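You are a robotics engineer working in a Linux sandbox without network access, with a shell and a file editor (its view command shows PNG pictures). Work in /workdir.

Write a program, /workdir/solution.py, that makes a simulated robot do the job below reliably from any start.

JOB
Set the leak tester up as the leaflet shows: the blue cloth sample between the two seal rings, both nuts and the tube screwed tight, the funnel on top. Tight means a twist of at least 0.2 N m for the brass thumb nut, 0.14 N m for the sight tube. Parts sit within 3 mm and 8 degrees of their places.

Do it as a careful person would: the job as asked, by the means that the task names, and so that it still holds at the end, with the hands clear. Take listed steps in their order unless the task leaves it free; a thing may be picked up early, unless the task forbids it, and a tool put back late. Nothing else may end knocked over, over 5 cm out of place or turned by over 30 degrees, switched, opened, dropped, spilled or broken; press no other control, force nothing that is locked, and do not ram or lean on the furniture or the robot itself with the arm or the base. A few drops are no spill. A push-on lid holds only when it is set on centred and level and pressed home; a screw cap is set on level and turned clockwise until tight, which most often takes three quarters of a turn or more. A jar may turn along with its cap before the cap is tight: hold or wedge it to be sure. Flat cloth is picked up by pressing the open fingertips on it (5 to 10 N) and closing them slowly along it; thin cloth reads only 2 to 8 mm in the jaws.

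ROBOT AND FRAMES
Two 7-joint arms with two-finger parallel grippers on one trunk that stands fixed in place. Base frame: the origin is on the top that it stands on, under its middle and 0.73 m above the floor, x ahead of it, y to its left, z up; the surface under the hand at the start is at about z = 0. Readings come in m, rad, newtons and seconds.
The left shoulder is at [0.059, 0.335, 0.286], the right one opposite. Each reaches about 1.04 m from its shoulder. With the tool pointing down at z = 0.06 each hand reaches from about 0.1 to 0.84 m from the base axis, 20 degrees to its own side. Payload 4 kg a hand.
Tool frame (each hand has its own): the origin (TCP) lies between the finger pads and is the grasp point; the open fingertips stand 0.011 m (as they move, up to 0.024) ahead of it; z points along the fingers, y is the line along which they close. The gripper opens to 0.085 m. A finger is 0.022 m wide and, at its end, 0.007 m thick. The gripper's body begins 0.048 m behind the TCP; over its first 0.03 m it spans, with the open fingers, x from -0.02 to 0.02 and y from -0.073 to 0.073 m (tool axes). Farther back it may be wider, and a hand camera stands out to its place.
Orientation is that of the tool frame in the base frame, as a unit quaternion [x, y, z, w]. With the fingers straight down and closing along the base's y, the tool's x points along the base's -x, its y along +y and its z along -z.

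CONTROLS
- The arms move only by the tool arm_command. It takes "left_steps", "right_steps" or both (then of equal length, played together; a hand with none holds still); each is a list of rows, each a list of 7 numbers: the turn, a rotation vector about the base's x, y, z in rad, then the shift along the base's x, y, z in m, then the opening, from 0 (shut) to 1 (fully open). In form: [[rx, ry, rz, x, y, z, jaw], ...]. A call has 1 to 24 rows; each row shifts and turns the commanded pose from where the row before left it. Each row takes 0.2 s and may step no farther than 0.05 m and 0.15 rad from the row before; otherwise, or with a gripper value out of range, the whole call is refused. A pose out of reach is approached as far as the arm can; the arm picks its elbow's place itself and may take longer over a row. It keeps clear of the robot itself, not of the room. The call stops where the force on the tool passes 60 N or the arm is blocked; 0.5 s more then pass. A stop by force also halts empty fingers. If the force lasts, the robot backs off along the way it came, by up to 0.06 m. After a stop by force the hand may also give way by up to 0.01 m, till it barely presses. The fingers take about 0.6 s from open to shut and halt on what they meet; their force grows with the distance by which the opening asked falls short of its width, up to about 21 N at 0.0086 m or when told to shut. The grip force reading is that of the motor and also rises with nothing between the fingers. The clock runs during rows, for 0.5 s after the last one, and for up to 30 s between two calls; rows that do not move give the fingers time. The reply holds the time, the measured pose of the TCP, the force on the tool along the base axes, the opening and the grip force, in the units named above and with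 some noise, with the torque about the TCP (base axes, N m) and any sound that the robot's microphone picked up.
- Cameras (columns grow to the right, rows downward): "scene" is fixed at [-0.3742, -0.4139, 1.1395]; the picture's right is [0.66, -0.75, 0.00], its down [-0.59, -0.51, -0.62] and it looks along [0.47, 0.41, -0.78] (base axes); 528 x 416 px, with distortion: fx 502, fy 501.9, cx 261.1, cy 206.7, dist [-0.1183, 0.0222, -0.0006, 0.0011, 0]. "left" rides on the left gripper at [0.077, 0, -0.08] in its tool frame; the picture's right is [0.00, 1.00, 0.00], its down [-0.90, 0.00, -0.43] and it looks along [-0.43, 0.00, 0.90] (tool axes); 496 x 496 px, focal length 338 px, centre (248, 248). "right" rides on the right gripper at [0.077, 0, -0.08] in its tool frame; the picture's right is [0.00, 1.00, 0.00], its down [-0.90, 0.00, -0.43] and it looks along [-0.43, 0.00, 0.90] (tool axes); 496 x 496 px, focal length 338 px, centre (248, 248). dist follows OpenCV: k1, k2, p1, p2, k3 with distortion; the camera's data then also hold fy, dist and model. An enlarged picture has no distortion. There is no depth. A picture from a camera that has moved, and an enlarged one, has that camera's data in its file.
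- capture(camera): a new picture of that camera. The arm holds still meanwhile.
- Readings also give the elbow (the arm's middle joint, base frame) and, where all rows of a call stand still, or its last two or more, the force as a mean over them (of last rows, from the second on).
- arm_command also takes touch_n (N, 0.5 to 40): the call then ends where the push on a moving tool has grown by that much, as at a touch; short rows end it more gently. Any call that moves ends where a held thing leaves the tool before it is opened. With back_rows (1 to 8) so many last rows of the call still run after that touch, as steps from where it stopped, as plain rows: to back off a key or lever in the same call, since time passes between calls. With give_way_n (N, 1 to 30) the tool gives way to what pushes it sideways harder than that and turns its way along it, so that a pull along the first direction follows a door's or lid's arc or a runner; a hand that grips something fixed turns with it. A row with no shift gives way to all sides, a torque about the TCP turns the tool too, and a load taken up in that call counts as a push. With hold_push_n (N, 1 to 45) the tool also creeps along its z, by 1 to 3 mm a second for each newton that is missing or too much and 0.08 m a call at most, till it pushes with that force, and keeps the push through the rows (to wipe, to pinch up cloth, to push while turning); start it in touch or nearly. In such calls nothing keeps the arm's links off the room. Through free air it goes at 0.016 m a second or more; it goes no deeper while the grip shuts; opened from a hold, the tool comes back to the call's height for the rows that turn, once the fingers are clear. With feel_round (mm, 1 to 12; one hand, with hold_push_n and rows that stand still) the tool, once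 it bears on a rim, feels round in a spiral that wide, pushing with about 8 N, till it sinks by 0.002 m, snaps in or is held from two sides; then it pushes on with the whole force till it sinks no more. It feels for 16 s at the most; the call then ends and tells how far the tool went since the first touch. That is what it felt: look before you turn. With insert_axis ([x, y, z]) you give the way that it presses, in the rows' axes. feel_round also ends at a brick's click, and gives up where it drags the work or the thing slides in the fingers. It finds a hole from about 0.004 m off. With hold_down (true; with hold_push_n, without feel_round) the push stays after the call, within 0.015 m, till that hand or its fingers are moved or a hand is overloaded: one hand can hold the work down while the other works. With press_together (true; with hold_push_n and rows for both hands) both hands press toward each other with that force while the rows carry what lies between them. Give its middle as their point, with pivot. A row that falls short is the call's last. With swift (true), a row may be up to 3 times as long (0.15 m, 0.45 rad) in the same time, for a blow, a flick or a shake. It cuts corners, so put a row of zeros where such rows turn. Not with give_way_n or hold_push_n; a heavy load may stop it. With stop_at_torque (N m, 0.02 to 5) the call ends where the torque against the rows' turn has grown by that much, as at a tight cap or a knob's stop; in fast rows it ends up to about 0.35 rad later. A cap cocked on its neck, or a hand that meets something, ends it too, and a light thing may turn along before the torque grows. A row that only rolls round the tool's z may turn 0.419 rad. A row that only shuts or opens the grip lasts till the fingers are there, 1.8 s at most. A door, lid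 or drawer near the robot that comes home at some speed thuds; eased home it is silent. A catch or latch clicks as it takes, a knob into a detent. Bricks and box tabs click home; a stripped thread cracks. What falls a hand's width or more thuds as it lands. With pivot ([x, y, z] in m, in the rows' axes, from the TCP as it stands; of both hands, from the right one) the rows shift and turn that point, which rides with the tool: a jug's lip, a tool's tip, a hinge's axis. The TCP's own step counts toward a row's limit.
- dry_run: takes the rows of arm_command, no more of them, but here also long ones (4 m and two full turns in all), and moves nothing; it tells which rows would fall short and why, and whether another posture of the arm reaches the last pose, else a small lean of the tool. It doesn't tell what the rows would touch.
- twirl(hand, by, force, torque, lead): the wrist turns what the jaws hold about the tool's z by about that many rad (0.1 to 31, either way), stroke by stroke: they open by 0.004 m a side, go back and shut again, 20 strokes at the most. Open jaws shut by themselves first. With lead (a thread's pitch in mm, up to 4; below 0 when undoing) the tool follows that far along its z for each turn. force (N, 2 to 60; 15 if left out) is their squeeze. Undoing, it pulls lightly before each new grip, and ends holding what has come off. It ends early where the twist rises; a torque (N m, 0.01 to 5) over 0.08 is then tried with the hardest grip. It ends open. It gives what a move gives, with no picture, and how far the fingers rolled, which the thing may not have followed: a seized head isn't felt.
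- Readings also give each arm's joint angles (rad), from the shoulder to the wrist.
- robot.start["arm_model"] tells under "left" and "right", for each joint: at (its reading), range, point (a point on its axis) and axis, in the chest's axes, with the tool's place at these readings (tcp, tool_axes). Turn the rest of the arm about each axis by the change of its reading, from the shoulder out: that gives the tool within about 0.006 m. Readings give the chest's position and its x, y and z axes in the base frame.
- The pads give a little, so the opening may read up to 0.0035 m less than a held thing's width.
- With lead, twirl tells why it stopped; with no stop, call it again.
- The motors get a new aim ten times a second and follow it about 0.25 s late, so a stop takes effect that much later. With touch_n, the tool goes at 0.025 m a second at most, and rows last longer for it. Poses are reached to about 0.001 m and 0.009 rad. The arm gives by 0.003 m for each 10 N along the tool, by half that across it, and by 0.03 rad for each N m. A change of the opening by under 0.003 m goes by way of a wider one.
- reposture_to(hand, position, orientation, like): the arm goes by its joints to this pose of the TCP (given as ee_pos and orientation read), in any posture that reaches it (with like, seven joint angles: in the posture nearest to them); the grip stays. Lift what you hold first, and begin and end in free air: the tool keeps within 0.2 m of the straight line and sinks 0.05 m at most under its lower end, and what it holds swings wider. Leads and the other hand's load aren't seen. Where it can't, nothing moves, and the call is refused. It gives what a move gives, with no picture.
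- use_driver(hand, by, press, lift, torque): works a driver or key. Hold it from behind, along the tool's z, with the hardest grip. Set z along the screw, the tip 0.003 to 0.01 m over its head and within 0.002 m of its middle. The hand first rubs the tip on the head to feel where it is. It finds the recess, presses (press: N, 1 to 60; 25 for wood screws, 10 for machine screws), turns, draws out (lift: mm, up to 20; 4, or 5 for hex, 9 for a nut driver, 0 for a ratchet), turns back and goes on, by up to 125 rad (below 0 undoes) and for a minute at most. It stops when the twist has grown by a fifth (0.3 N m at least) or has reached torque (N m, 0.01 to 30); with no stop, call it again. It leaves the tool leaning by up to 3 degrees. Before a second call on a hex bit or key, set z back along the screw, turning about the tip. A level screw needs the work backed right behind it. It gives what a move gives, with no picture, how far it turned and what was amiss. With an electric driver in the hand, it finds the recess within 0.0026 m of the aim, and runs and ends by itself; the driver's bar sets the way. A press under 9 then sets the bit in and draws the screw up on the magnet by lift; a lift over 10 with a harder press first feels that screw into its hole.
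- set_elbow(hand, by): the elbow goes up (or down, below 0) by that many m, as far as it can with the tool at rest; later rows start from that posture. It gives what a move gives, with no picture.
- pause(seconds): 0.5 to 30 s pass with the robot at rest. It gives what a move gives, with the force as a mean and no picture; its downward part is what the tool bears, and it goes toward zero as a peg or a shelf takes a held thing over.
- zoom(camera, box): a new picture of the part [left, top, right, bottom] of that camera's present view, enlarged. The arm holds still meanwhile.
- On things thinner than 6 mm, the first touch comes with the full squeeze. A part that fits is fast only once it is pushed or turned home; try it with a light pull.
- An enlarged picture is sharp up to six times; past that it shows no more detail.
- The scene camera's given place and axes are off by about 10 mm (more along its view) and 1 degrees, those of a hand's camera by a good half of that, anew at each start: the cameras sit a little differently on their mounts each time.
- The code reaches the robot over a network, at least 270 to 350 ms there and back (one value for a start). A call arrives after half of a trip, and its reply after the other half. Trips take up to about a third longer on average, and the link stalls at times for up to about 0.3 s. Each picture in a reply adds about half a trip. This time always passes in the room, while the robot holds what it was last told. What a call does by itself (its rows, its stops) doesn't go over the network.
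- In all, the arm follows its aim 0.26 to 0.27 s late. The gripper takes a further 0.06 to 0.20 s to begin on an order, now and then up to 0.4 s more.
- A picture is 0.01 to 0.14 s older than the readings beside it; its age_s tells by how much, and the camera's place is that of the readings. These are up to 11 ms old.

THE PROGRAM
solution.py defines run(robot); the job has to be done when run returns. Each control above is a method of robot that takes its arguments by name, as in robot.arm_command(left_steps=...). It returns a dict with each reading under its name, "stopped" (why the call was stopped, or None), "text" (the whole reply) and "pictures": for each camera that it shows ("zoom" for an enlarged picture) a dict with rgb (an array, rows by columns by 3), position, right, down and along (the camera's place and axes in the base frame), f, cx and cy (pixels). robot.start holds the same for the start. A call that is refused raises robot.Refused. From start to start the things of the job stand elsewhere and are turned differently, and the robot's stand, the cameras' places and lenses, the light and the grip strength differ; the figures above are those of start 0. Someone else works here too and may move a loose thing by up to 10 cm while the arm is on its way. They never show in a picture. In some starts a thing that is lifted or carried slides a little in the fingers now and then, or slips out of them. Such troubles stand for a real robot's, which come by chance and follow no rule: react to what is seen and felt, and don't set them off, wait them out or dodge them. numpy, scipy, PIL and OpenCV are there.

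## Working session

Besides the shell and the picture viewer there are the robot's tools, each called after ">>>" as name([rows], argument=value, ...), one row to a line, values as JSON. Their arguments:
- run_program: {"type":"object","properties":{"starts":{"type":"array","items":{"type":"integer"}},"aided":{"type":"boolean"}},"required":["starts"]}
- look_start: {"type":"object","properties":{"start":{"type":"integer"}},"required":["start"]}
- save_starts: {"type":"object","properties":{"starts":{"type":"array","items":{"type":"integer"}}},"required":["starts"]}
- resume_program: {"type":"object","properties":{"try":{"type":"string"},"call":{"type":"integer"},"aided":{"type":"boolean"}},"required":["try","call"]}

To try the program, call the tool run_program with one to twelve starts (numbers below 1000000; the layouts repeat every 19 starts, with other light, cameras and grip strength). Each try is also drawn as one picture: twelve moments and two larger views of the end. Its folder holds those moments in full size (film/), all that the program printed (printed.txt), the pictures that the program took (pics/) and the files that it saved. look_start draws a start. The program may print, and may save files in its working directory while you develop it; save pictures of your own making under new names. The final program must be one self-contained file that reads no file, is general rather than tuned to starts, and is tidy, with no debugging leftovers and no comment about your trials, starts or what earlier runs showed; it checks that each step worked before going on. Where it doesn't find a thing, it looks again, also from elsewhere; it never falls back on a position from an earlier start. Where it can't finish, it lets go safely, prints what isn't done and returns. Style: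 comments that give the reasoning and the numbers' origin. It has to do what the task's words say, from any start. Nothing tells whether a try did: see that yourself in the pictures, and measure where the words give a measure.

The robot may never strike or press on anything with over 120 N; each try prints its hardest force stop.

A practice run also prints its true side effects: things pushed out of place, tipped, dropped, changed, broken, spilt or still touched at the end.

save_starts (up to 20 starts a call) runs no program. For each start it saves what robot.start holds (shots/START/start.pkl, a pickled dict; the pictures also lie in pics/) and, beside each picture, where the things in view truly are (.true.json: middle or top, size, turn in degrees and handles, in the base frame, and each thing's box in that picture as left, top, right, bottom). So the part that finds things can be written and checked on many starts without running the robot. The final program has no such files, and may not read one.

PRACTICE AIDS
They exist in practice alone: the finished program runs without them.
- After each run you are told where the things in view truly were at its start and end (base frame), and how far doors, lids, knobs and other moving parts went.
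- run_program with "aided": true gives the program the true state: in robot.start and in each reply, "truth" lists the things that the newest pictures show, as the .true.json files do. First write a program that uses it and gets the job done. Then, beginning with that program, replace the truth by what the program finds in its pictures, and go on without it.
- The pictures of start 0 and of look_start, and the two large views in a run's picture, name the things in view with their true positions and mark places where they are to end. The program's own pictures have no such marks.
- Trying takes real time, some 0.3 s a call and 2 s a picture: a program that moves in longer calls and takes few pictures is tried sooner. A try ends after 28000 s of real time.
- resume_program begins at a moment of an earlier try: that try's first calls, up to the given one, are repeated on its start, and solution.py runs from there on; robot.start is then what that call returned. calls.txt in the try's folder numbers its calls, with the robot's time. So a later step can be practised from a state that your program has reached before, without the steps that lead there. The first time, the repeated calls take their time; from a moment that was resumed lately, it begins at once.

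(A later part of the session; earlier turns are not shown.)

```bash
cd /workdir && cat src/e_arm.py src/f_plan.py
```

```text
# ---------------------------------------------------------------- the arms

FULL_GAP = 0.085
EMPTY = 0.008       # no part is as thin as this between the pads
DOWN = np.diag([1.0, -1.0, -1.0])       # tool axes: fingers down, camera toward +x


class Trouble(Exception):
    """A step did not go as planned."""


def tool_axes(camera_side, lean=0.0):
    """Fingers down with the camera toward that bearing; lean tips the fingers that way too."""
    return turn(Z * camera_side) @ turn(Y * -lean) @ DOWN


class Arm:
    def __init__(self, robot, side):
        self.robot, self.side = robot, side
        start, model = robot.start, robot.start['arm_model'][side]
        joints = Pose(start['chest position'], np.transpose(start['chest axes']))([*model['point'], model['tcp']])
        self.shoulder = joints[1]
        self.upper_arm, self.forearm, self.hand = (length(joints[i + 2] - joints[i]) for i in (1, 3, 5))
        self.roll_sense = np.sign(np.dot(model['axis'][6], model['tool_axes'][2]))
        # The wrist's distance from the shoulder, with the elbow 0.1 rad short of its limit or bent by 0.35 rad.
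        self.nearest, self.farthest = (length(self.upper_arm * X + self.forearm * heading(bend))
                                       for bend in (model['range'][3][1] - 0.1, 0.35))
        self.outward = np.sign(self.shoulder[1])
        self.mount = np.zeros(6)
        self.jaw = 1.0
        self.parked = False
        self.failures = []
        self.read(start)

    def read(self, reply):
        def reading(name):
            return reply[f'{self.side}_{name}']

        self.pose = Pose(reading('ee_pos'), Rotation.from_quat(reading('orientation')).as_matrix())
        self.gap, self.joints, self.elbow = reading('finger_gap'), reading('joint angles'), np.array(reading('elbow'))
        self.force, self.moment = np.array(reading('contact_force')), np.array(reading('moment'))
        self.stopped, self.text = reply['stopped'], reply['text']

    # -- kinematics, for the posture with the elbow up

    def wrist(self, pose):
        return pose.p - self.hand * pose.axis - self.shoulder

    def twist(self, pose):
        """About the last joint's angle: 0 with the camera facing away from the shoulder."""
        return wrap(bearing(self.wrist(pose)) - bearing(swing(pose.axis, -Z) @ pose.R[:, 0]))

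    def strain(self, pose):
        """How awkward a pose is: about 0 to 1, infinite where the joints won't allow it."""
        wrist = self.wrist(pose)
        span, twist = length(wrist), abs(self.twist(pose))
        if not self.nearest < span < self.farthest or twist > 2.55:
            return math.inf
        out = wrist / span
        along = (self.upper_arm ** 2 - self.forearm ** 2 + span ** 2) / (2 * span)
        elbow = out * along + unit(Z - out * out[2]) * math.sqrt(self.upper_arm ** 2 - along ** 2)
        if math.acos(min(1, unit(wrist - elbow) @ pose.axis)) > 1.9:   # the wrist bends by 2.04 at most
            return math.inf
        sideways = pose.axis @ unit(np.cross(Z, wrist))
        margin = min(span - self.nearest, self.farthest - span)
        return (twist / 2.55) ** 4 + 0.1 * twist + abs(sideways) + max(0, 0.5 - margin / 0.05)

    def misgivings(self, pose):
        """Counts against poses like those at which something went wrong, so that the next try differs."""
        return sum(0.8 for bad in self.failures
                   if length((bad.p - pose.p)[:2]) < 0.02 and length(turn_of(bad.R @ pose.R.T)) < 0.4)

    def posed(self, azimuth, radius, height, twist=0.0, pointing=-Z):
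        """The pose with the wrist at that azimuth and radius from the shoulder and the TCP at that height."""
        p = self.shoulder + heading(azimuth) * radius + self.hand * pointing
        return Pose((p[0], p[1], height), swing(-Z, pointing) @ tool_axes(azimuth - twist))

    def route(self, start, goal, height, pull_in):
        """Poses from start to goal: up to height, round the shoulder as the joints would go, and down.

        The wrist stays within its reach, and the hand never turns through its last joint's stop.
        """
        def coordinates(pose):
            wrist = self.wrist(pose)
            azimuth = wrap(bearing(wrist))
            return np.r_[azimuth, length(wrist[:2]), pose.p[2], self.twist(pose), turn(Z * -azimuth) @ pose.axis]

        def pose_at(c):
            pointing = turn(Z * c[0]) @ unit(c[4:])
            rise = c[2] - self.hand * pointing[2] - self.shoulder[2]
            least, most = (math.sqrt(max(span ** 2 - rise ** 2, 0.01)) for span in (self.nearest, self.farthest))
            return self.posed(c[0], min(max(c[1], least), most), c[2], c[3], pointing)

        a, b = coordinates(start), coordinates(goal)
        if start is self.pose:
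            a[3] += 2 * math.pi * round((self.joints[6] * self.roll_sense - a[3]) / (2 * math.pi))
        high_a, high_b = a.copy(), b.copy()
        high_a[2], high_b[2] = max(a[2], height), max(b[2], height)
        middle = (high_a + high_b) / 2
        middle[1] -= pull_in
        poses = [start]
        for c, d in itertools.pairwise((a, high_a, middle, high_b, b)):
            one, other = pose_at(c), pose_at(d)
            n = math.ceil(max(length(other.p - one.p) / 0.03, abs(d[0] - c[0]) * c[1] / 0.03,
                              (abs(d[0] - c[0] - d[3] + c[3]) + length(d[4:] - c[4:])) / 0.12) - 1e-6)
            poses += [pose_at(c + (d - c) * (i + 1) / n) for i in range(n)]
            if n and d is not middle:
                poses.append(poses[-1])     # the arm lags by a row: let it finish a leg before the next
        return poses + [goal]

    def rows(self, poses, jaw=None):
        jaw = self.jaw if jaw is None else jaw
        return [[*map(float, turn_of(b.R @ a.R.T)), *map(float, b.p - a.p), jaw] for a, b in itertools.pairwise(poses)]

    def can_follow(self, poses):
        """Asks the robot, which also knows its own body and the other arm."""
        some = [poses[i] for i in np.unique(np.linspace(0, len(poses) - 1, 25).round().astype(int))]
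        try:
            text = self.robot.dry_run(**{f'{self.side}_steps': self.rows(some)})['text']
            if 'every row is in reach' not in text: dev('DRY', self.side, text[:200])  # DEV
            return 'every row is in reach' in text
        except self.robot.Refused:
            return False

    # -- moves

    def play(self, rows, **options):
        for i in range(0, len(rows), 24):
            self.read(self.robot.arm_command(**{f'{self.side}_steps': rows[i:i + 24]}, **options))
            if self.stopped: dev('STOP', self.stopped[:100])  # DEV
            if self.jaw == 0 and (self.gap < EMPTY or 'left the tool' in (self.stopped or '')):
                raise Trouble('the fingers are empty')
            if self.stopped:
                break

    def still(self, count):
        return [[0.0] * 6 + [self.jaw]] * count

    def follow(self, poses, rest=2, **options):
        fine = [poses[0]]
        for pose in poses[1:]:
            last = fine[-1]
            shift, rotation = pose.p - last.p, turn_of(pose.R @ last.R.T)
            n = max(1, math.ceil(length(shift) / 0.045), math.ceil(length(rotation) / 0.14))
            fine += [last.moved(shift * (i + 1) / n, rotation * (i + 1) / n) for i in range(n)]
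        self.play(self.rows(fine) + self.still(rest), **options)

    def straight(self, goal, step=0.02, rest=1, **options):
        shift, rotation = goal.p - self.pose.p, turn_of(goal.R @ self.pose.R.T)
        n = max(1, math.ceil(length(shift) / step))
        self.follow([self.pose.moved(shift * i / n, rotation * i / n) for i in range(n + 1)], rest, **options)

    def settle(self, goal, across, up, tries=8):
        """Each move ends up to a millimetre off, but the readings tell by how much: correct till it is close."""
        force = self.force
        for _ in range(tries):
            shift, rotation = goal.p - self.pose.p, turn_of(goal.R @ self.pose.R.T)
            if length(rotation) < 0.007:
                rotation *= 0
                if length(shift[:2]) < across and abs(shift[2]) < up:
                    return
            self.follow([self.pose, self.pose.moved(0.8 * shift, 0.8 * rotation)], rest=1)
            if length(self.force - force) > 6:      # it bears on something
                return

    def open_to(self, gap):
        self.jaw = min(1.0, max(0.0, gap / FULL_GAP))
        self.play(self.still(2))

    # -- pictures

    def look(self, point=None, half_width=None):
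        """A picture of the whole view, or enlarged about a point."""
        if point is None:
            picture = self.robot.capture(camera=self.side)['pictures'][self.side]
        else:
            whole = self.robot.start['pictures'][self.side]
            size = whole['rgb'].shape[0]
            c = (self.pose * CAMERA * Pose(self.mount[:3], turn(self.mount[3:]))).local(point)
            half = min(max(whole['f'] * half_width / c[2], size / 12), size / 2)     # sharp up to six times
            u, v = np.clip(c[:2] / c[2] * whole['f'] + (whole['cx'], whole['cy']), half, size - half)
            box = [int(round(edge)) for edge in (u - half, v - half, u + half, v + half)]
            picture = self.robot.zoom(camera=self.side, box=box)['pictures']['zoom']
        return self.view(picture)

    def view(self, picture):
        view = View(picture, self.pose, self.gap, self.mount)
        LOG.append(dict(picture=picture, side=self.side, pose=(self.pose.p, self.pose.R), gap=self.gap, mount=self.mount.copy(), tag=TAG[0]))  # DEV
        return view


# ---------------------------------------------------------------- planning

WIDE = 16 * MM          # the jaws open this much wider than the part to take it ...
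NARROW = 8 * MM         # ... and this much on the tester, or where there is no room for more
RISE = 0.055            # the hand comes down from this height, and leaves so
PAD = 11 * MM           # half a finger's width
NO_WAY = math.inf, None
LEANS = np.arange(-30, 31) * 0.1
# Where else a long part can be gripped, from the usual place.
OFF_CENTRE = {'sight tube': (Z * -0.045, Z * -0.085), 'pinned plate': (X * 0.035, X * -0.035),
              'socket plate': (X * 0.035, X * -0.035)}


class Plan(typing.NamedTuple):
    arm: Arm
    pose: Pose          # the part's, among those in which it looks the same
    grip: Pose          # the tool in the part's frame
    play: float
    rest: Pose = None   # how it is to be left on a free spot, unless it is seated at once


def width(name):
    return GRIPS[name][0] * MM


def tilt_of(tool):
    return math.acos(np.clip(-tool.axis[2], -1, 1))


def way_out(tool):
    """Upward, as far as that keeps a part midway between the fingers."""
    return unit(Z - tool.R[:, 1] * tool.R[2, 1])


def grip_on(name, lean=0.0, rests=(), play=WIDE):
    """The tool's pose in the part's frame: it closes along the part's y and leans about that line.

    It is drawn back till the fingertips clear the floor when the part rests in each of those poses.
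    None if that leaves under 3 mm of the part's axis between the pads.
    """
    size, low, high, tips = np.array(GRIPS[name]) * MM
    R, end = tool_axes(0.0, lean), fingertip(size)
    grip = Pose(Z * (tips + PAD) + R[:, 2] * (PAD - end), R)
    if not rests:
        return grip
    corners = [(x, side * y / 2, fingertip(gap)) for x in (-PAD, PAD) for side in (-1, 1)
               for gap, y in ((size, size), (size + play, size + play + 14 * MM))]
    for pose in rests:
        out, floor = way_out(pose * grip), min((SHAPES[name].skin @ pose.R[2]).min(), 0) + pose.p[2]
        grip = grip.moved(out @ pose.R / out[2] * max(0, floor + 0.4 * MM - (pose * grip)(corners)[:, 2].min()))
    x, _, z = grip.local(np.outer(np.arange(low, high, MM), Z)).T
    return grip if ((abs(x) < PAD - MM) & (z < end) & (z > end - 0.035)).sum() >= 3 else None


def spins(name, pose):
    """The poses in which the part looks the same; for a round one, beginning with its y level."""
    if 'plate' in name:
        return [pose, pose * level(0, 0, 0, math.pi)]
    return [pose * level(0, 0, 0, bearing(pose.R[2]) + i * math.pi / 12) for i in range(24)]


def cheapest(options, further=lambda way: 0):
    """The best of the options (cost, way) once further(way), which is slow to work out, is added."""
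    best = NO_WAY
    for cost, way in sorted(options, key=lambda option: option[0]):
        if cost >= best[0]:
            break
        best = min(best, (cost + further(way), way), key=lambda option: option[0])
    return best


class Space:
    """The free space of the bench, with some things left out."""

    def __init__(self, bench, *without):
        self.points = np.vstack([pose(shape.skin) for shape, pose in bench.bodies(*without)])
        self.front = bench.front()

    def clearance(self, tool, gap, load=None, from_above=False):
        """Between the hand, with a load (shape, pose in the tool's frame), and the things or the wall.

        To a hand that comes from above, only what reaches higher than its fingertips matters.
        """
        hand = hand_shape(round(gap / MM))
        corners = tool(hand.corners)
        clear = LEAFLET_DEPTH - self.front.local(corners)[:, 1].max() - 0.01 if self.front else 1.0
        points = self.points[self.points[:, 2] > corners[:, 2].min() - 0.3 * MM] if from_above else self.points
        for shape, pose in [(hand, tool)] + ([(load[0].crate, tool * load[1])] if load else []):
            local = pose.local(points)
            near = ((local > shape.low - 0.03) & (local < shape.high + 0.03)).all(1)
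            clear = min(clear, shape.distance(local[near]))
        return clear

    def tightness(self, tool, gap):
        """What speaks against bringing the open hand down to this pose. The hand's shape is taken
        generously and it comes down by touch, so a graze is dear but not ruled out."""
        hand = hand_shape(round(gap / MM))
        if tool(hand.corners[8 * FINGER_BOXES:])[:, 2].min() < 0.012:    # camera and body, on a leaning hand
            return math.inf
        clear = min(self.clearance(tool.moved(way_out(tool) * h), gap, from_above=True) for h in (0, RISE / 2, RISE))
        return math.inf if clear < -1.5 * MM else 3 * max(0, 1 - clear / (12 * MM)) ** 2 + 8 * (clear < 1.5 * MM)


def effort(arm, tool):
    """What speaks against this pose for the arm."""
    return max(arm.strain(tool), arm.strain(tool.moved(Z * RISE))) + arm.misgivings(tool) + tilt_of(tool) ** 2


class Planner:
    """Chooses how to bring a part to its seat.

    Parts go onto the tester with the fingers straight down. A part that no arm can both take and seat
    like that (it lies on its side, or too near one shoulder or too far from the other) is first stood
    on a free spot of the table. One that is upside down or hemmed in is laid on a free spot before that.
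    """

    def __init__(self, bench, arms, thing, seat):
        self.bench, self.arms, self.thing, self.name = bench, arms, thing, thing.name
        self.space = Space(bench, thing)
        grip = grip_on(self.name)
        self.seatings = {arm: cheapest([(effort(arm, pose * grip), pose) for pose in spins(self.name, seat)],
                                       lambda pose: self.space.tightness(pose * grip, width(self.name) + NARROW))
                         for arm in arms}
        self.takers = [arm for arm in arms if self.seatings[arm][1]]

    def takings(self, at, leans, rest=None, play=WIDE, shifts=(0,)):
        """The ways (cost, plan) to grip the part at that pose, as far as the arms' joints go."""
        for lean in leans:
            usual = grip_on(self.name, lean)
            tilt = tilt_of(rest * usual) if rest else 0.0
            for pose in spins(self.name, at) if tilt < 1.2 else ():
                roll = abs((pose * usual).R[2, 1])
                if roll < 0.6 and tilt_of(pose * usual) < 1.2:
                    grip = grip_on(self.name, lean, (pose, rest or pose), play)
                    for arm, shift in itertools.product(self.arms, shifts) if grip else ():
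                        cost = effort(arm, pose * grip.moved(shift)) + 2 * roll + tilt ** 2 + 0.3 * arm.parked
                        yield cost, Plan(arm, pose, grip.moved(shift), play, rest)

    def tightness(self, plan):
        return self.space.tightness(plan.pose * plan.grip, width(self.name) + plan.play)

    def spots(self):
        """Free places where an arm that can seat the part can take it. Between the things there is table."""
        grid = np.array([(x, y, 0) for x in np.arange(0.1, 0.6, 0.025) for y in np.arange(-0.3, 0.5, 0.025)])
        table = cv2.convexHull(self.space.points[:, :2].astype(np.float32))
        rooms = cKDTree(self.space.points[:, :2]).query(grid[:, :2])[0] - self.thing.shape.high[1]
        base, grip, spots = self.bench.one('base').pose.p, grip_on(self.name), []
        for p, room in zip(grid, rooms):
            if room > 0.025 and cv2.pointPolygonTest(table, p[:2], True) > 0.03:
                cost = min(effort(arm, level(*p, bearing(p - arm.shoulder)) * grip) for arm in self.takers or self.arms)
                spots.append((cost + 20 * max(0, 0.06 - room) + length(p - base) + length(p - self.thing.pose.p), p))
        return sorted(spots, key=lambda spot: spot[0])[:40]

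    def spot_for(self, arm, grip, rest):
        """The best free place to leave the part in that pose of rest: (cost, the part's pose)."""
        def tightness(end):
            gap, load = width(self.name) + WIDE, (self.thing.shape, grip.inverse())
            if self.space.clearance(end * grip, gap, load) < 0.015:
                return math.inf
            if end.axis[2] < 0.9 and cheapest(self.takings(end, LEANS[::2], resting(self.name, 0)), self.tightness)[0] > 4:
                return math.inf     # it could not be stood up from there
            return self.space.tightness(end * grip, gap)

        ends = [(cost, level(*p, i * math.pi / 6) * rest) for cost, p in self.spots for i in range(12)]
        options = sorted(((cost + effort(arm, end * grip), end) for cost, end in ends), key=lambda option: option[0])
        return cheapest(options[:100], tightness)

    def relay(self, rests, *choices):
        """The best way to one of these poses of rest on a free spot."""
        def further(plan):
            cost = self.tightness(plan)
            return cost if cost == math.inf else cost + self.spot_for(plan.arm, plan.grip, plan.rest)[0]

        options = [option for rest in rests for option in self.takings(self.thing.pose, LEANS, rest, *choices)]
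        reachable = sorted((option for option in options if option[0] < math.inf), key=lambda option: option[0])
        free = (option for option in reachable if self.tightness(option[1]) < math.inf)
        return cheapest(itertools.islice(free, 12), further)

    def best(self):
        """(cost, plan). Each further handling of the part counts 2."""
        options = [(cost + self.seatings[plan.arm][0] + (plan.play < WIDE), plan) for play in (WIDE, NARROW)
                   for cost, plan in self.takings(self.thing.pose, [0.0], None, play)]
        best = cheapest(options, self.tightness)
        upright = [resting(self.name, 0)] if self.thing.pose.axis[2] > -0.5 else []
        lying = [pose for tilt in LOOKS[self.name].tilts[1:2] if self.thing.pose.axis[2] < 0.8
                 for pose in spins(self.name, resting(self.name, math.radians(tilt)))[::12]]
        shifts = 0, *OFF_CENTRE.get(self.name, ())
        for more, rests, *choices in ((2, upright), (4, upright, NARROW, shifts), (6, lying, NARROW, shifts)):
            if best[0] > more + 1 and self.takers:
                cost, plan = self.relay(rests, *choices)
                best = cheapest([best, (cost + more, plan)])
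        return best
```

```bash
cd /workdir && sed -n 1,290p src/g_job.py
```

```text
# ---------------------------------------------------------------- the job

class Step(typing.NamedTuple):
    """A step of the leaflet; lengths in mm, heights above the table."""
    name: str
    x: float            # along the base
    seat: float         # the part's underside when it is home
    entry: float        # the top of what guides it there
    guide: str
    start: float = 0    # for a screwed part: its underside where the thread takes
    pitch: float = 0
    twist: float = 0    # to tighten it with (N m): half again what the job asks for


STEPS = [
    Step('drip cup', 0, 15, 21, 'base'),
    Step('spacer post', -STUD, 15, 98, 'base'),
    Step('spacer post', STUD, 15, 98, 'base'),
    Step('pinned plate', 0, 55, 98, 'base'),
    Step('seal ring', 0, 64, 77.5, 'pinned plate'),
    Step('sample hoop', 0, 69, 77.5, 'pinned plate'),
    Step('seal ring', 0, 74, 77.5, 'pinned plate'),
    Step('socket plate', 0, 79, 98, 'base'),
    Step('thumb nut', -STUD, 88, 98, 'base', 93.6, 1, 0.3),
    Step('thumb nut', STUD, 88, 98, 'base', 93.6, 1, 0.3),
    Step('sight tube', 0, 88, 100, 'socket plate', 93.6, 2, 0.21),
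    Step('funnel', 0, 212, 228, 'sight tube'),
]
WANTED = collections.Counter(['leaflet', 'base', 'parts board', *(step.name for step in STEPS)])
# Where the hands look for things: arm, azimuth from its shoulder (outward positive), the wrist's radius, lean.
LOOKOUTS = [(1, -0.8, 0.26, 0.25), (1, -0.1, 0.26, 0.25), (0, -0.7, 0.26, 0.25), (0, 0.0, 0.26, 0.25), (0, 0.7, 0.26, 0.25),
            (0, 1.2, 0.27, 0.0), (0, 0.3, 0.42, 0.25), (0, -0.3, 0.42, 0.25), (0, -1.2, 0.27, 0.0),
            (1, -1.2, 0.27, 0.0), (1, -0.5, 0.42, 0.25), (1, 0.5, 0.27, 0.1)]


class Job:
    def __init__(self, robot):
        self.robot = robot
        self.arms = [Arm(robot, 'left'), Arm(robot, 'right')]
        self.bench = Bench([(0, 0), *(arm.shoulder for arm in self.arms)])
        self.arm = self.arms[0]     # the one at work
        self.part = None            # the thing it works on
        self.plan = None            # how
        self.in_hand = None         # that thing's pose in the tool's frame, while it is held
        self.fitted = {}            # step: its part on the tester
        self.tight = set()          # the steps whose part has been screwed tight

    # -- getting about

    def held(self):
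        return [self.part] if self.in_hand else []

    def clearance(self, poses):
        space, gap = Space(self.bench, *self.held()), max(self.arm.gap, self.arm.jaw * FULL_GAP)
        return (space.clearance(pose, gap, self.in_hand and (self.part.shape, self.in_hand)) for pose in poses)

    def travel(self, goal):
        """Takes the lowest route that is clear, so that a part that slips out has not far to fall."""
        arm, asked = self.arm, 0
        ends = list(zip((arm.pose, goal), self.clearance((arm.pose, goal))))
        for height, pull_in in itertools.product(min(arm.pose.p[2], goal.p[2]) + np.arange(12) * 0.03, (0, 0.08)):
            route = arm.route(arm.pose, goal, height, pull_in)
            margins = [min(0.018, *(clear - 3 * MM + 0.1 * length(pose.p - end.p) for end, clear in ends)) for pose in route]
            if asked < 6 and all(clear > margin for clear, margin in zip(self.clearance(route), margins)):
                asked += 1
                if arm.can_follow(route):
                    arm.follow(route)
                    if length(arm.pose.p - goal.p) >= 0.01: dev('SHORT', ((arm.pose.p - goal.p) * 1e3).round(), arm.text[:150])  # DEV
                    return not arm.stopped and length(arm.pose.p - goal.p) < 0.01
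        return False

    def travel_near(self, poses, margin=0.02):
        """Goes to the first of these poses that is possible."""
        poses = [pose for pose in poses if self.arm.strain(pose) < math.inf]
        return any(clear > margin and self.travel(pose) for pose, clear in zip(poses, self.clearance(poses)))

    def go(self, goal):
        if not self.travel(goal):
            self.arm.failures.append(goal)
            raise Trouble(f'the {self.arm.side} hand finds no way to {goal.p.round(2)}')

    def rise(self, height=RISE, **options):
        self.arm.straight(self.arm.pose.moved(way_out(self.arm.pose) * height), step=0.012, **options)

    def park(self, arm):
        """Moves the arm to its own side, as far round as the wall allows."""
        if not arm.parked:
            self.arm = arm
            self.travel_near([arm.posed(a * arm.outward, 0.28, 0.3, arm.outward) for a in np.arange(1.0, -0.5, -0.2)], 0.03)
            arm.parked = True

    def use(self, arm):
        self.park(self.arms[arm is self.arms[0]])
        self.arm, arm.parked = arm, False

    # -- looking for things

    def look_at(self, point, distance, twist, aside=0.0, half_width=None):
        """A picture of the point from high up (the tube may stand anywhere), near that twist if the arm can."""
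        options = []
        for more, lean in itertools.product(np.arange(-3, 4) * 0.4, (0.0, 0.25, -0.25, 0.5)):
            tool = Pose(R=tool_axes(bearing(point - self.arm.shoulder) - twist - more, lean))
            tool = tool.moved(point - (tool * CAMERA)((aside, -0.1 * distance, distance)))
            options.append((abs(more) + abs(lean) + self.arm.strain(tool), tool))
        if self.travel_near([tool for _, tool in sorted(options, key=lambda option: option[0]) if tool.p[2] > 0.19]):
            return [self.arm.look(point if half_width else None, half_width)]
        return []

    def look_round(self, lookouts, offset=0.0):
        views = []
        for index, azimuth, radius, lean in lookouts:
            self.use(self.arms[index])
            azimuth = (azimuth - offset) * self.arm.outward
            pointing = heading(azimuth) * math.sin(lean) - Z * math.cos(lean)
            if self.travel_near([self.arm.posed(azimuth, radius, 0.31, 0.0, pointing)]):
                views.append(self.arm.look())
        return views

    def recognise(self, views, names=tuple(LOOKS)):
        """Looks in the pictures for what is missing of these; returns whether all is there now."""
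        chart = Chart(views, [(t.shape, t.pose) for t in self.bench.things if t.name in ('leaflet', 'column')])
        for name in names:
            if len(self.bench.all(name)) < WANTED[name]:
                find(self.bench, chart, name, WANTED[name] - len(self.bench.all(name)))
                dev('find', name, [(t.middle.round(3), round(t.pose.axis[2], 2), round(t.dev[0], 2)) for t in self.bench.all(name) if not t.fitted])  # DEV
        return all(len(self.bench.all(name)) == WANTED[name] for name in names)

    def survey(self):
        """Finds the leaflet first, since it tells where the wall is, then the base, then all the rest."""
        TAG[0] = 'start'  # DEV
        views = [arm.view(self.robot.start['pictures'][arm.side]) for arm in self.arms]
        TAG[0] = 'survey'  # DEV
        for self.arm in self.arms:
            if not self.recognise(views, ['leaflet']):
                for azimuth in (bearing(self.arm.wrist(self.arm.pose)), -0.7 * self.arm.outward):
                    if self.travel_near([self.arm.posed(azimuth, 0.27, 0.33)]):
                        views.append(self.arm.look())
        views += self.look_round(LOOKOUTS[:5])
        if not self.recognise(views, ['leaflet', 'base']):
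            views += self.look_round(LOOKOUTS, 0.3)
            self.recognise(views, ['leaflet', 'base'])
        if not self.bench.one('base'):
            raise Trouble('the base is nowhere to be seen')
        TAG[0] = 'calib'  # DEV
        for arm in self.arms:
            self.calibrate(arm, [view for view in views if view.mount is arm.mount])
        for leaflet in self.bench.all('leaflet'):
            likeness(self.bench, leaflet, views)
        TAG[0] = 'survey2'  # DEV
        self.recognise(views + self.look_round(LOOKOUTS[:4:-1]))

    def calibrate(self, arm, views):
        """The cameras sit some 5 mm off their given places. The base, seen from all round, tells how."""
        self.use(arm)
        for more in (0.0, 0.4):
            for twist, distance, aside in ((-1.6, 0.3, 0.06), (-0.5, 0.36, -0.09), (0.5, 0.3, 0.08), (1.6, 0.3, -0.05)):
                views += self.look_at(self.bench.one('base').pose(Z * 0.03), distance, twist + more, aside, 0.125)
            fit = calibrate(self.bench, views)
            dev('calib', arm.side, len(views), (arm.mount * 1e3).round(1), round(fit, 2))  # DEV
            if fit > 0.7:
                return
            arm.mount[:] = 0
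        raise Trouble(f'the {arm.side} camera does not show the base as it should')

    def close_views(self, point):
        return [view for twist in (-0.9, 0.9) for view in self.look_at(point * (1, 1, 0) + Z * 0.02, 0.36, twist)]

    def review(self, views):
        """Follows up the loose things that these pictures should show and don't: they have been moved."""
        for thing in self.bench.others(*self.bench.tester(), *self.held()):
            known = thing.pose
            if thing.name in LOOKS and showing(self.bench, thing, views) and likeness(self.bench, thing, views) < 0.6:
                dev('doubt', thing.name)  # DEV
                self.bench.things.remove(thing)
                if not self.recognise(views, [thing.name]):
                    self.bench.things.append(thing)     # till it is seen elsewhere, keep clear of its place
            thing.pose = known

    def seek(self, step):
        """Looks for the step's part: where it was last, then all round, then all round from other places."""
        TAG[0] = 'seek'  # DEV
        views = self.close_views(self.part.middle) if self.part else []
        self.part = None
        for offset in (None, 0.0, 0.3):
            if offset is not None:
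                views += self.look_round(LOOKOUTS, offset)
                self.review(views)
            if self.fell_into_place(step, views) or self.recognise(views, [step.name]):
                return
        if all(thing.fitted for thing in self.bench.all(step.name)):
            raise Lost(f'the {step.name} is nowhere to be seen')

    def fell_into_place(self, step, views):
        thing = Thing(step.name, standing(self.seat(step), (step.start or step.seat) * MM))
        thing.fitted, expected = True, thing.pose
        if likeness(self.bench, thing, views) < 0.8 or not near(thing.pose, expected):
            return False
        self.bench.things.append(thing)
        self.fitted[step] = thing
        return True

    # -- handling

    def beside(self, hover):
        """Poses near this one that give a second angle of view."""
        shifts = [hover.R @ shift * (1, 1, 0) + Z * 0.02 for shift in (Y * 0.07, Y * -0.07, X * 0.06, X * -0.06)]
        shifts[:2] = sorted(shifts[:2], key=lambda shift: length(hover.p + shift - self.arm.pose.p))
        return [hover.moved(shift) for shift in (*shifts, Z * 0.08)]

    def reach(self, grip, play):
        """Measures the part from close by and brings the open fingers round it."""
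        arm, thing = self.arm, self.part
        arm.jaw = min(1.0, (width(thing.name) + play) / FULL_GAP)
        out, half_width = way_out(thing.pose * grip), thing.shape.size / 2 + 0.012
        hover = (thing.pose * grip).moved(out * RISE)
        views = [arm.look(thing.middle, half_width)] if self.travel_near(self.beside(hover), 0.015) else []
        self.go(hover)
        views.append(arm.look(thing.middle, half_width))
        pose, match = locate(self.bench, thing, views, 0.012)
        dev('found', ((pose.p - thing.pose.p) * 1e3).round(1), 'z %.1f' % (pose.p[2] * 1e3), pose.axis.round(2), round(match, 2))  # DEV
        if match < 0.3:
            raise Trouble(f'the {thing.name} is not where it was')
        thing.pose = pose
        grasp = pose * grip
        arm.settle(grasp.moved(out * RISE), 1.5 * MM, 5 * MM)
        arm.straight(grasp.moved(out * 2 * MM), touch_n=5)
        if length(arm.pose.p - grasp.p) > (4 if arm.stopped else 6) * MM:
            arm.failures.append(grasp)
            raise Trouble(f'the fingers were held up on their way to the {thing.name}')
        arm.settle(grasp, 0.4 * MM, 0.5 * MM)

    def pick(self):
        arm, thing, planned = self.arm, self.part, self.plan.grip.inverse()
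        self.reach(self.plan.grip, self.plan.play)
        seen = arm.pose.inverse() * thing.pose
        arm.open_to(0)
        dev('gap %.1f' % (arm.gap * 1e3), ((seen.p - planned.p) * 1e3).round(1), arm.force)  # DEV
        if not -5 * MM < arm.gap - width(thing.name) < 2 * MM:
            raise Trouble(f'the fingers closed to {arm.gap / MM:.0f} mm and not on the {thing.name}')
        # Closing brings the part to the middle between the pads and squares it with them.
        self.in_hand = planned.moved((seen.p - planned.p) * (1, 0, 1))
        self.rise(0.012, touch_n=12)
        if arm.stopped:
            self.in_hand = None
            raise Trouble(f'the {thing.name} is stuck')
        self.rise(RISE - 0.012)

    def look_at_part(self, pose):
        return self.arm.look(pose(self.part.shape.middle), self.part.shape.size / 2 + 0.008)

    def carried(self):
        return self.arm.pose * self.in_hand

    def check_hold(self, view):
        """Measures how the part sits in the fingers. It may have slid down or swung about the closing
        line, or have been pushed along the pads before they closed. Returns whether it was recognised."""
        body, start, (x, y, z) = [(self.part.shape, Pose())], self.carried(), self.arm.pose.R.T
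        tips = Pose(self.arm.pose(Z * (fingertip(self.arm.gap) - 4 * MM)))

        def judged(pose):
            return search([view], body, [pose], 0, 1)[0], pose

        match, pose = judged(refine([view], body, start, freedoms([x * MM, y * 0.3 * MM, z * 0.3 * MM], [y * 0.01]))[0])
        guesses = [tips.moved(Z * -down, y * angle) * tips.inverse() * start
                   for down in np.arange(0, 0.016, 0.001) for angle in np.arange(-5, 6) * 0.06]
        guesses += [start.moved(np.cross(y, Z) * way) for way in np.arange(-0.5, 0.5, 0.01) * self.part.shape.size]
        free = freedoms([x * 2 * MM, y * 0.3 * MM, z * 2 * MM], [y * 0.05])
        slid = judged(refine([view], body, search([view], body, guesses, 0, 1)[1], free)[0])
        dev('hold', (start.local(pose.p) * 1e3).round(1), round(match, 2))  # DEV
        if slid[0] > match + 0.07: dev('slid', (start.local(slid[1].p) * 1e3).round(1), turn_of(start.R.T @ slid[1].R)[1].round(2), round(slid[0], 2))  # DEV
        if slid[0] > match + 0.17:      # by chance it scores up to 0.12 better
            match, pose = slid
        self.in_hand = self.arm.pose.inverse() * pose
        return match > 0.3

    def check_tester(self, views, span=0.006):
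        """Measures where the tester stands now; returns whether the pictures show it there."""
        base, parts = self.bench.one('base').pose, self.bench.tester()
        bodies = [(t.shape, base.inverse() * t.pose) for t in parts]
        others = self.bench.bodies(*parts, *self.held()) + [(t.shape, self.carried()) for t in self.held()]
        _, pose = search(views, bodies, [base * level(0, 0, 0, a * span) for a in (0, -5, 5)], span, span / 10, others)
        pose, fit = refine(views, bodies, pose, freedoms([X * 0.01, Y * 0.01], [Z * 0.02]), others)
        dev('tester', ((pose.p - base.p) * 1e3)[:2].round(1), '%.3f' % wrap(pose.yaw - base.yaw), round(fit, 2))  # DEV
        if fit > 0.5:
            self.move_tester(pose)
        return fit > 0.5

    def move_tester(self, pose):
```

```bash
cd /workdir && sed -n 290,570p src/g_job.py; cat mk.sh build.py dev/main.py dev/devlog.py
```

```text
    def move_tester(self, pose):
        change = pose * self.bench.one('base').pose.inverse()
        for part in self.bench.tester():
            part.pose = change * part.pose

    def find_tester(self):
        """Looks for the tester afresh, in case it has been moved."""
        TAG[0] = 'seek tester'  # DEV
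        base = self.bench.one('base').pose
        views = self.close_views(base.p)
        rest = Bench([])
        rest.things = self.bench.others(*self.bench.tester(), *self.held())
        find(rest, Chart(views, []), 'base', 1)
        for found in rest.all('base'):
            self.move_tester(min(found.pose, found.pose * level(0, 0, 0, math.pi), key=lambda p: abs(wrap(p.yaw - base.yaw))))
        self.check_tester(views)

    def seat(self, step):
        guide, base = self.bench.one(step.guide), self.bench.one('base').pose
        centre = guide.pose((0, 0, guide.shape.high[2]))
        return level(*centre[:2], step.seat * MM, base.yaw) * level(step.x * MM, 0)

    def press_down(self, floor, push=4):
        """Lets the hand creep down, which holds its line better than rows do, till the part is borne.

        Returns how far above that floor it then is. The creep is 1.6 mm a row.
        """
        arm = self.arm
        for _ in range(5):
            before = self.carried().p[2]
            arm.play(arm.still(int(np.clip(4 + (before - floor) / (1.6 * MM), 4, 24))), hold_push_n=push, insert_axis=[0, 0, -1])
            now = self.carried().p[2]
            if arm.stopped or arm.force[2] > push / 2 or before - now < 0.5 * MM or now < floor - 4 * MM:
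                break
        dev('press %.1f' % (now * 1e3), arm.force)  # DEV
        return now - floor

    def let_go(self, play):
        self.part.pose, self.in_hand = self.carried(), None
        self.arm.open_to(width(self.part.name) + play)

    def stand_down(self, planner, rest):
        """Leaves the part on a free spot of the table."""
        arm, thing = self.arm, self.part
        _, end = planner.spot_for(arm, self.in_hand.inverse(), rest)
        if not end:
            raise Trouble(f'there is no free spot for the {thing.name}')
        self.go(end.moved(Z * 0.04) * self.in_hand.inverse())
        self.check_hold(self.look_at_part(self.carried()))
        above = end.moved(Z * 8 * MM) * self.in_hand.inverse()
        arm.straight(above, touch_n=5)
        if not arm.stopped:
            arm.settle(above, 2 * MM, 3 * MM)
        self.press_down(end.p[2], 3)
        self.let_go(WIDE if thing.pose.axis[2] > 0.9 else NARROW)
        thing.pose = at_rest(self.bench, thing, thing.pose)
        self.rise()

    def fit(self, planner, step):
        """Puts the part in the hand onto the tester."""
        arm, thing, end = self.arm, self.part, planner.seatings[self.arm][1]
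        spin = self.seat(step).inverse() * end
        high, low = max(step.entry, 98) + 20, step.start or step.seat

        def tool_for(z):
            return standing(self.seat(step) * spin, z * MM) * self.in_hand.inverse()

        # A plate or the funnel hides its seat from right above.
        views = []
        if thing.shape.size > 0.08 and step.name != 'sight tube' and self.travel_near(self.beside(tool_for(high)), 0.015):
            views.append(arm.look(self.seat(step).p, 0.11))
            there = self.check_tester(views)
        self.go(tool_for(high))
        view = arm.look(self.seat(step).p + Z * 0.02 if not views else self.carried()(thing.shape.middle), 0.09)
        if not self.check_hold(view) or length((self.in_hand.p - grip_on(step.name).inverse().p)[:2]) > 0.012:
            raise Trouble(f'the {step.name} sits badly in the fingers')
        if not (there if views else self.check_tester([view])):
            self.find_tester()
            self.go(tool_for(high))
        arm.settle(tool_for(high), 1.5 * MM, 5 * MM)
        arm.straight(tool_for(step.entry + 5), step=0.012)
        arm.settle(tool_for(step.entry + 5), 0.35 * MM, 1.5 * MM)
        short = self.press_down(low * MM)
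        if short > 2 * MM and step.twist:       # a thread's first turn catches on the rim; a twist lets it drop in
            arm.play([[0, 0, -0.15, 0, 0, 0, 0]] * 5 + arm.still(2), hold_push_n=4, insert_axis=[0, 0, -1])
            short = self.press_down(low * MM)
        if short > 2 * MM:
            arm.play(arm.still(2), hold_push_n=8, feel_round=3)
            short = self.press_down(low * MM)
        if abs(short) > 2.5 * MM:
            arm.failures.append(arm.pose)
            raise Trouble(f'the {step.name} stops {short / MM:.0f} mm above its place')
        if step.twist:
            thing.pose, thing.fitted = standing(self.seat(step), low * MM), True
            self.fitted[step], self.in_hand = thing, None
            self.twirl(step)
        else:
            self.let_go(NARROW)
            thing.pose, thing.fitted = self.seat(step) * spin, True
            self.rise(max(RISE, (high - step.seat) * MM))
            self.check_seat(step)

    def check_seat(self, step):
        thing = self.part
        free = freedoms([X * 2 * MM, Y * 2 * MM], [X * 0.003, Y * 0.003, Z * 0.02])
        pose, fit = refine([self.look_at_part(thing.pose)], [(thing.shape, Pose())], thing.pose, free,
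                           self.bench.bodies(thing), COARSE + FINE)
        dev('seated', ((pose.p - thing.pose.p) * 1e3)[:2].round(1), round(fit, 2))  # DEV
        if fit < 0.45 or not near(pose, thing.pose):
            raise Trouble(f'the {step.name} does not sit as it should')
        thing.pose = pose
        self.fitted[step] = thing

    # -- threads

    def twirl(self, step):
        """Screws the part between the fingers down and lifts the hand off it.

        The socket plate rocks on the rings, so a nut stops as it meets the plate till the other nut is on.
        """
        arm, thing = self.arm, self.part
        alone = step.name == 'thumb nut' and sum(nut.fitted for nut in self.bench.all(step.name)) < 2
        lowest, total = step.seat - (0.2 if alone else 5), 0.0
        while (angle := (thing.pose.p[2] / MM - lowest) / step.pitch * 2 * math.pi) > 0.5 and step not in self.tight:
            reply = self.robot.twirl(hand=arm.side, by=min(angle, 31), torque=step.twist, lead=step.pitch)
            arm.read(reply)
            arm.jaw = min(1.0, arm.gap / FULL_GAP + 0.01)
            total += reply['fingers rolled']
            thing.pose = thing.pose.moved(Z * -max(reply['fingers rolled'], 0.3) / (2 * math.pi) * step.pitch * MM)
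            dev('twirl %.1f/%.1f' % ((arm.pose * grip_on(step.name).inverse()).p[2] * 1e3, thing.pose.p[2] * 1e3), (arm.stopped or '')[:70], round(reply['fingers rolled'], 1), reply['strokes'])  # DEV
            slips_at = re.search(r'at about ([\d.]+) N m', arm.stopped or '')
            if 'rose to the torque' in (arm.stopped or '') or slips_at and float(slips_at[1]) > 0.8 * step.twist:
                self.tight.add(step)
            elif arm.stopped:
                raise Trouble(f'turning the {step.name}: {arm.stopped}')
        if step in self.tight and thing.pose.p[2] > (step.seat + 2.5) * MM:
            self.undo(step)
            raise Trouble(f'the {step.name} binds before it is down')
        if total > 1.5:     # more than the pads' give: it has turned, which changes the load on the other nut
            self.tight -= {other for other in STEPS if other.name == step.name and other != step}
        if not (alone or step in self.tight):
            raise Trouble(f'the {step.name} turns without getting tight')
        arm.open_to(width(step.name) + WIDE)
        self.rise()
        self.check_seat(step)

    def undo(self, step):
        """Takes a part that has gone on crooked off its thread again."""
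        arm, thing = self.arm, self.part
        self.tight.discard(step)
        arm.read(self.robot.twirl(hand=arm.side, by=-20, torque=2 * step.twist, lead=-step.pitch))
        arm.open_to(0)
        self.rise(0.01, touch_n=8)
        if not arm.stopped:
            thing.fitted, self.in_hand = False, grip_on(step.name).inverse()
            del self.fitted[step]

    def tighten(self, step, afresh):
        self.part = self.fitted[step]
        if afresh:
            self.find_tester()
        planner = Planner(self.bench, self.arms, self.part, self.part.pose)
        if not planner.takers:
            raise Trouble(f'no hand gets at the {step.name}')
        self.use(min(planner.takers, key=lambda arm: planner.seatings[arm][0] + 0.3 * arm.parked))
        dev('\n%d' % self.robot.clock, 'tighten', self.arm.side)  # DEV
        TAG[0] = 'tighten'  # DEV
        self.part.pose = planner.seatings[self.arm][1]
        self.reach(grip_on(step.name), WIDE)
        self.twirl(step)

    # -- a step

    def attempt(self, step, afresh):
        regrip = afresh and self.in_hand
        if not self.in_hand:
            if all(t.fitted for t in self.bench.all(step.name)) or self.part not in [None, *self.bench.things]:
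                self.seek(step)
                if step in self.fitted:
                    return
            plans = [(*Planner(self.bench, self.arms, t, self.seat(step)).best(), t)
                     for t in self.bench.all(step.name) if not t.fitted]
            cost, self.plan, self.part = min(plans, key=lambda plan: plan[0])
            if not self.plan:
                raise Trouble(f'no hand can take the {step.name} where it lies')
            self.part.pose = self.plan.pose
            dev('\n%d' % self.robot.clock, step.name, self.plan.arm.side, 'relay' if self.plan.rest else '', 'cost %.1f lean %.1f' % (cost, turn_of(self.plan.grip.R @ DOWN)[1]), 'narrow' * (self.plan.play < WIDE))  # DEV
            self.use(self.plan.arm)
            TAG[0] = 'pick ' + step.name  # DEV
            self.pick()
        TAG[0] = 'place ' + step.name  # DEV
        self.part.pose = self.carried()
        planner = Planner(self.bench, self.arms, self.part, self.seat(step))
        if self.plan.rest or regrip or self.arm not in planner.takers:
            self.stand_down(planner, self.plan.rest or resting(step.name, 0))
        else:
            self.fit(planner, step)

    def recover(self):
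        """Gets the hand clear. A part that is neither in it nor on its thread may be anywhere now."""
        arm = self.arm
        if self.in_hand and arm.gap < EMPTY:
            self.part.pose, self.in_hand = self.carried(), None
        if not self.in_hand:
            arm.open_to(arm.gap + NARROW)
            if self.part in self.bench.things and self.part not in self.fitted.values():
                self.bench.things.remove(self.part)
        try:
            self.rise(max(0.03, 0.17 - arm.pose.p[2]))
        except Trouble:
            self.recover()

    def persist(self, step, action, finished):
        """Repeats the action till the step is finished. After every second failure it is told to start afresh."""
        failures, afresh = 0, False
        for _ in range(14):
            try:
                if finished():
                    return
                action(step, afresh)
                afresh = False
            except Trouble as trouble:
                print(f'{step.name}: {trouble}')
                NOTES.append(f'{self.robot.clock:.0f} {trouble}'.replace('the ', ''))  # DEV
                failures += 1
                afresh = failures % 2 == 0
                self.recover()
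        if not finished():
            raise Lost(f'the {step.name} has failed {failures} times')

    def assemble(self):
        self.survey()
        for step in STEPS:
            self.part = None
            self.persist(step, self.attempt, lambda: step in self.fitted)
            screwed = [other for other in STEPS if other.twist and other.name == step.name]
            for other in screwed * 3 if step in screwed[-1:] else ():
                self.persist(other, self.tighten, lambda: other in self.tight)
            self.tight.update(screwed if step in screwed[-1:] else ())      # three rounds leave nothing to gain
        TAG[0] = 'end'  # DEV
        if not self.check_tester(self.close_views(self.bench.one('base').pose.p)):
            raise Lost('the finished tester does not look as it should')

    def clear_away(self):
        """Puts down what the hand still holds and takes both hands away from the tester."""
        if self.in_hand:
            try:
                planner = Planner(self.bench, self.arms, self.part, self.part.pose)
                self.stand_down(planner, self.plan.rest or resting(self.part.name, 0))
            except Trouble:
                self.arm.straight(self.arm.pose.moved(Z * -self.arm.pose.p[2]), touch_n=3)
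                self.let_go(WIDE)
                self.rise()
        for arm in self.arms:
            self.park(arm)

    def run(self):
        for stage in (self.assemble, self.clear_away):
            try:
                stage()
            except (Lost, Trouble, self.robot.Refused) as error:
                print(f'Stopped: {error}')
        left = [f'fit the {step.name}' for step in STEPS if step not in self.fitted]
        left += [f'tighten the {step.name}' for step in STEPS if step.twist and step not in self.tight]
        print('Not done: ' + ', '.join(left) if left else 'The leak tester is set up.')


class Lost(Exception):
    """The job can't go on."""


def near(pose, place):
    """Within what the job allows: 3 mm and 8 degrees."""
    return length(pose.p - place.p) < 3 * MM and pose.axis @ place.axis > math.cos(math.radians(8))
#!/bin/bash
cd /workdir; python3 build.py src/a_geom.py src/b_parts.py src/c_vision.py src/d_find.py src/e_arm.py src/f_plan.py src/g_job.py dev/devlog.py ${@:-dev/main.py}
import sys,re
files=sys.argv[1:]
final='--final' in files
files=[f for f in files if f!='--final']
txt=''.join(open(f).read() for f in files)
if final: txt=''.join(l for l in txt.splitlines(True) if not l.rstrip().endswith('# DEV'))
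open('solution.py','w').write(txt)
compile(txt,'solution.py','exec')


NOTES=[]
def run(robot):
    robot=spy(robot)
    np.set_printoptions(suppress=True,linewidth=200,legacy='1.25')
    job=Job(robot)
    try: job.run()
    except BaseException: NOTES.append(traceback.format_exc()[-400:]); print(traceback.format_exc())
    print('\n'+' '*2400+'fitted',len(job.fitted),'tight',len(job.tight),'; '.join(NOTES))
    dump()


import pickle, traceback
LOG=[];TAG=['']
TRUE={}
NAMES={'tester base':'base','brass thumb nut':'thumb nut','tester leaflet':'leaflet'}
def spy(robot):
    """wraps the robot so that the truth of every reply is kept"""
    class Spy:
        start=robot.start;Refused=robot.Refused;calls=0;clock=0
        def __getattr__(s,n):
            def call(**k):
                r=getattr(robot,n)(**k);Spy.calls+=1;Spy.clock=r.get('clock',Spy.clock)
                if 'truth' in r and r['pictures']: TRUTHS.append((len(LOG),r['truth']))
                return r
            return call
    TRUTHS.append((0,robot.start.get('truth',[])))
    return Spy()
TRUTHS=[]
def dump():
    for l in LOG:
        l['picture']=dict(l['picture']);l['picture']['rgb']=cv2.imencode('.png',l['picture']['rgb'])[1]
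    pickle.dump((LOG,TRUTHS),open('log.pkl','wb'))
def dev(*a): print(*a, end=' | ')
```

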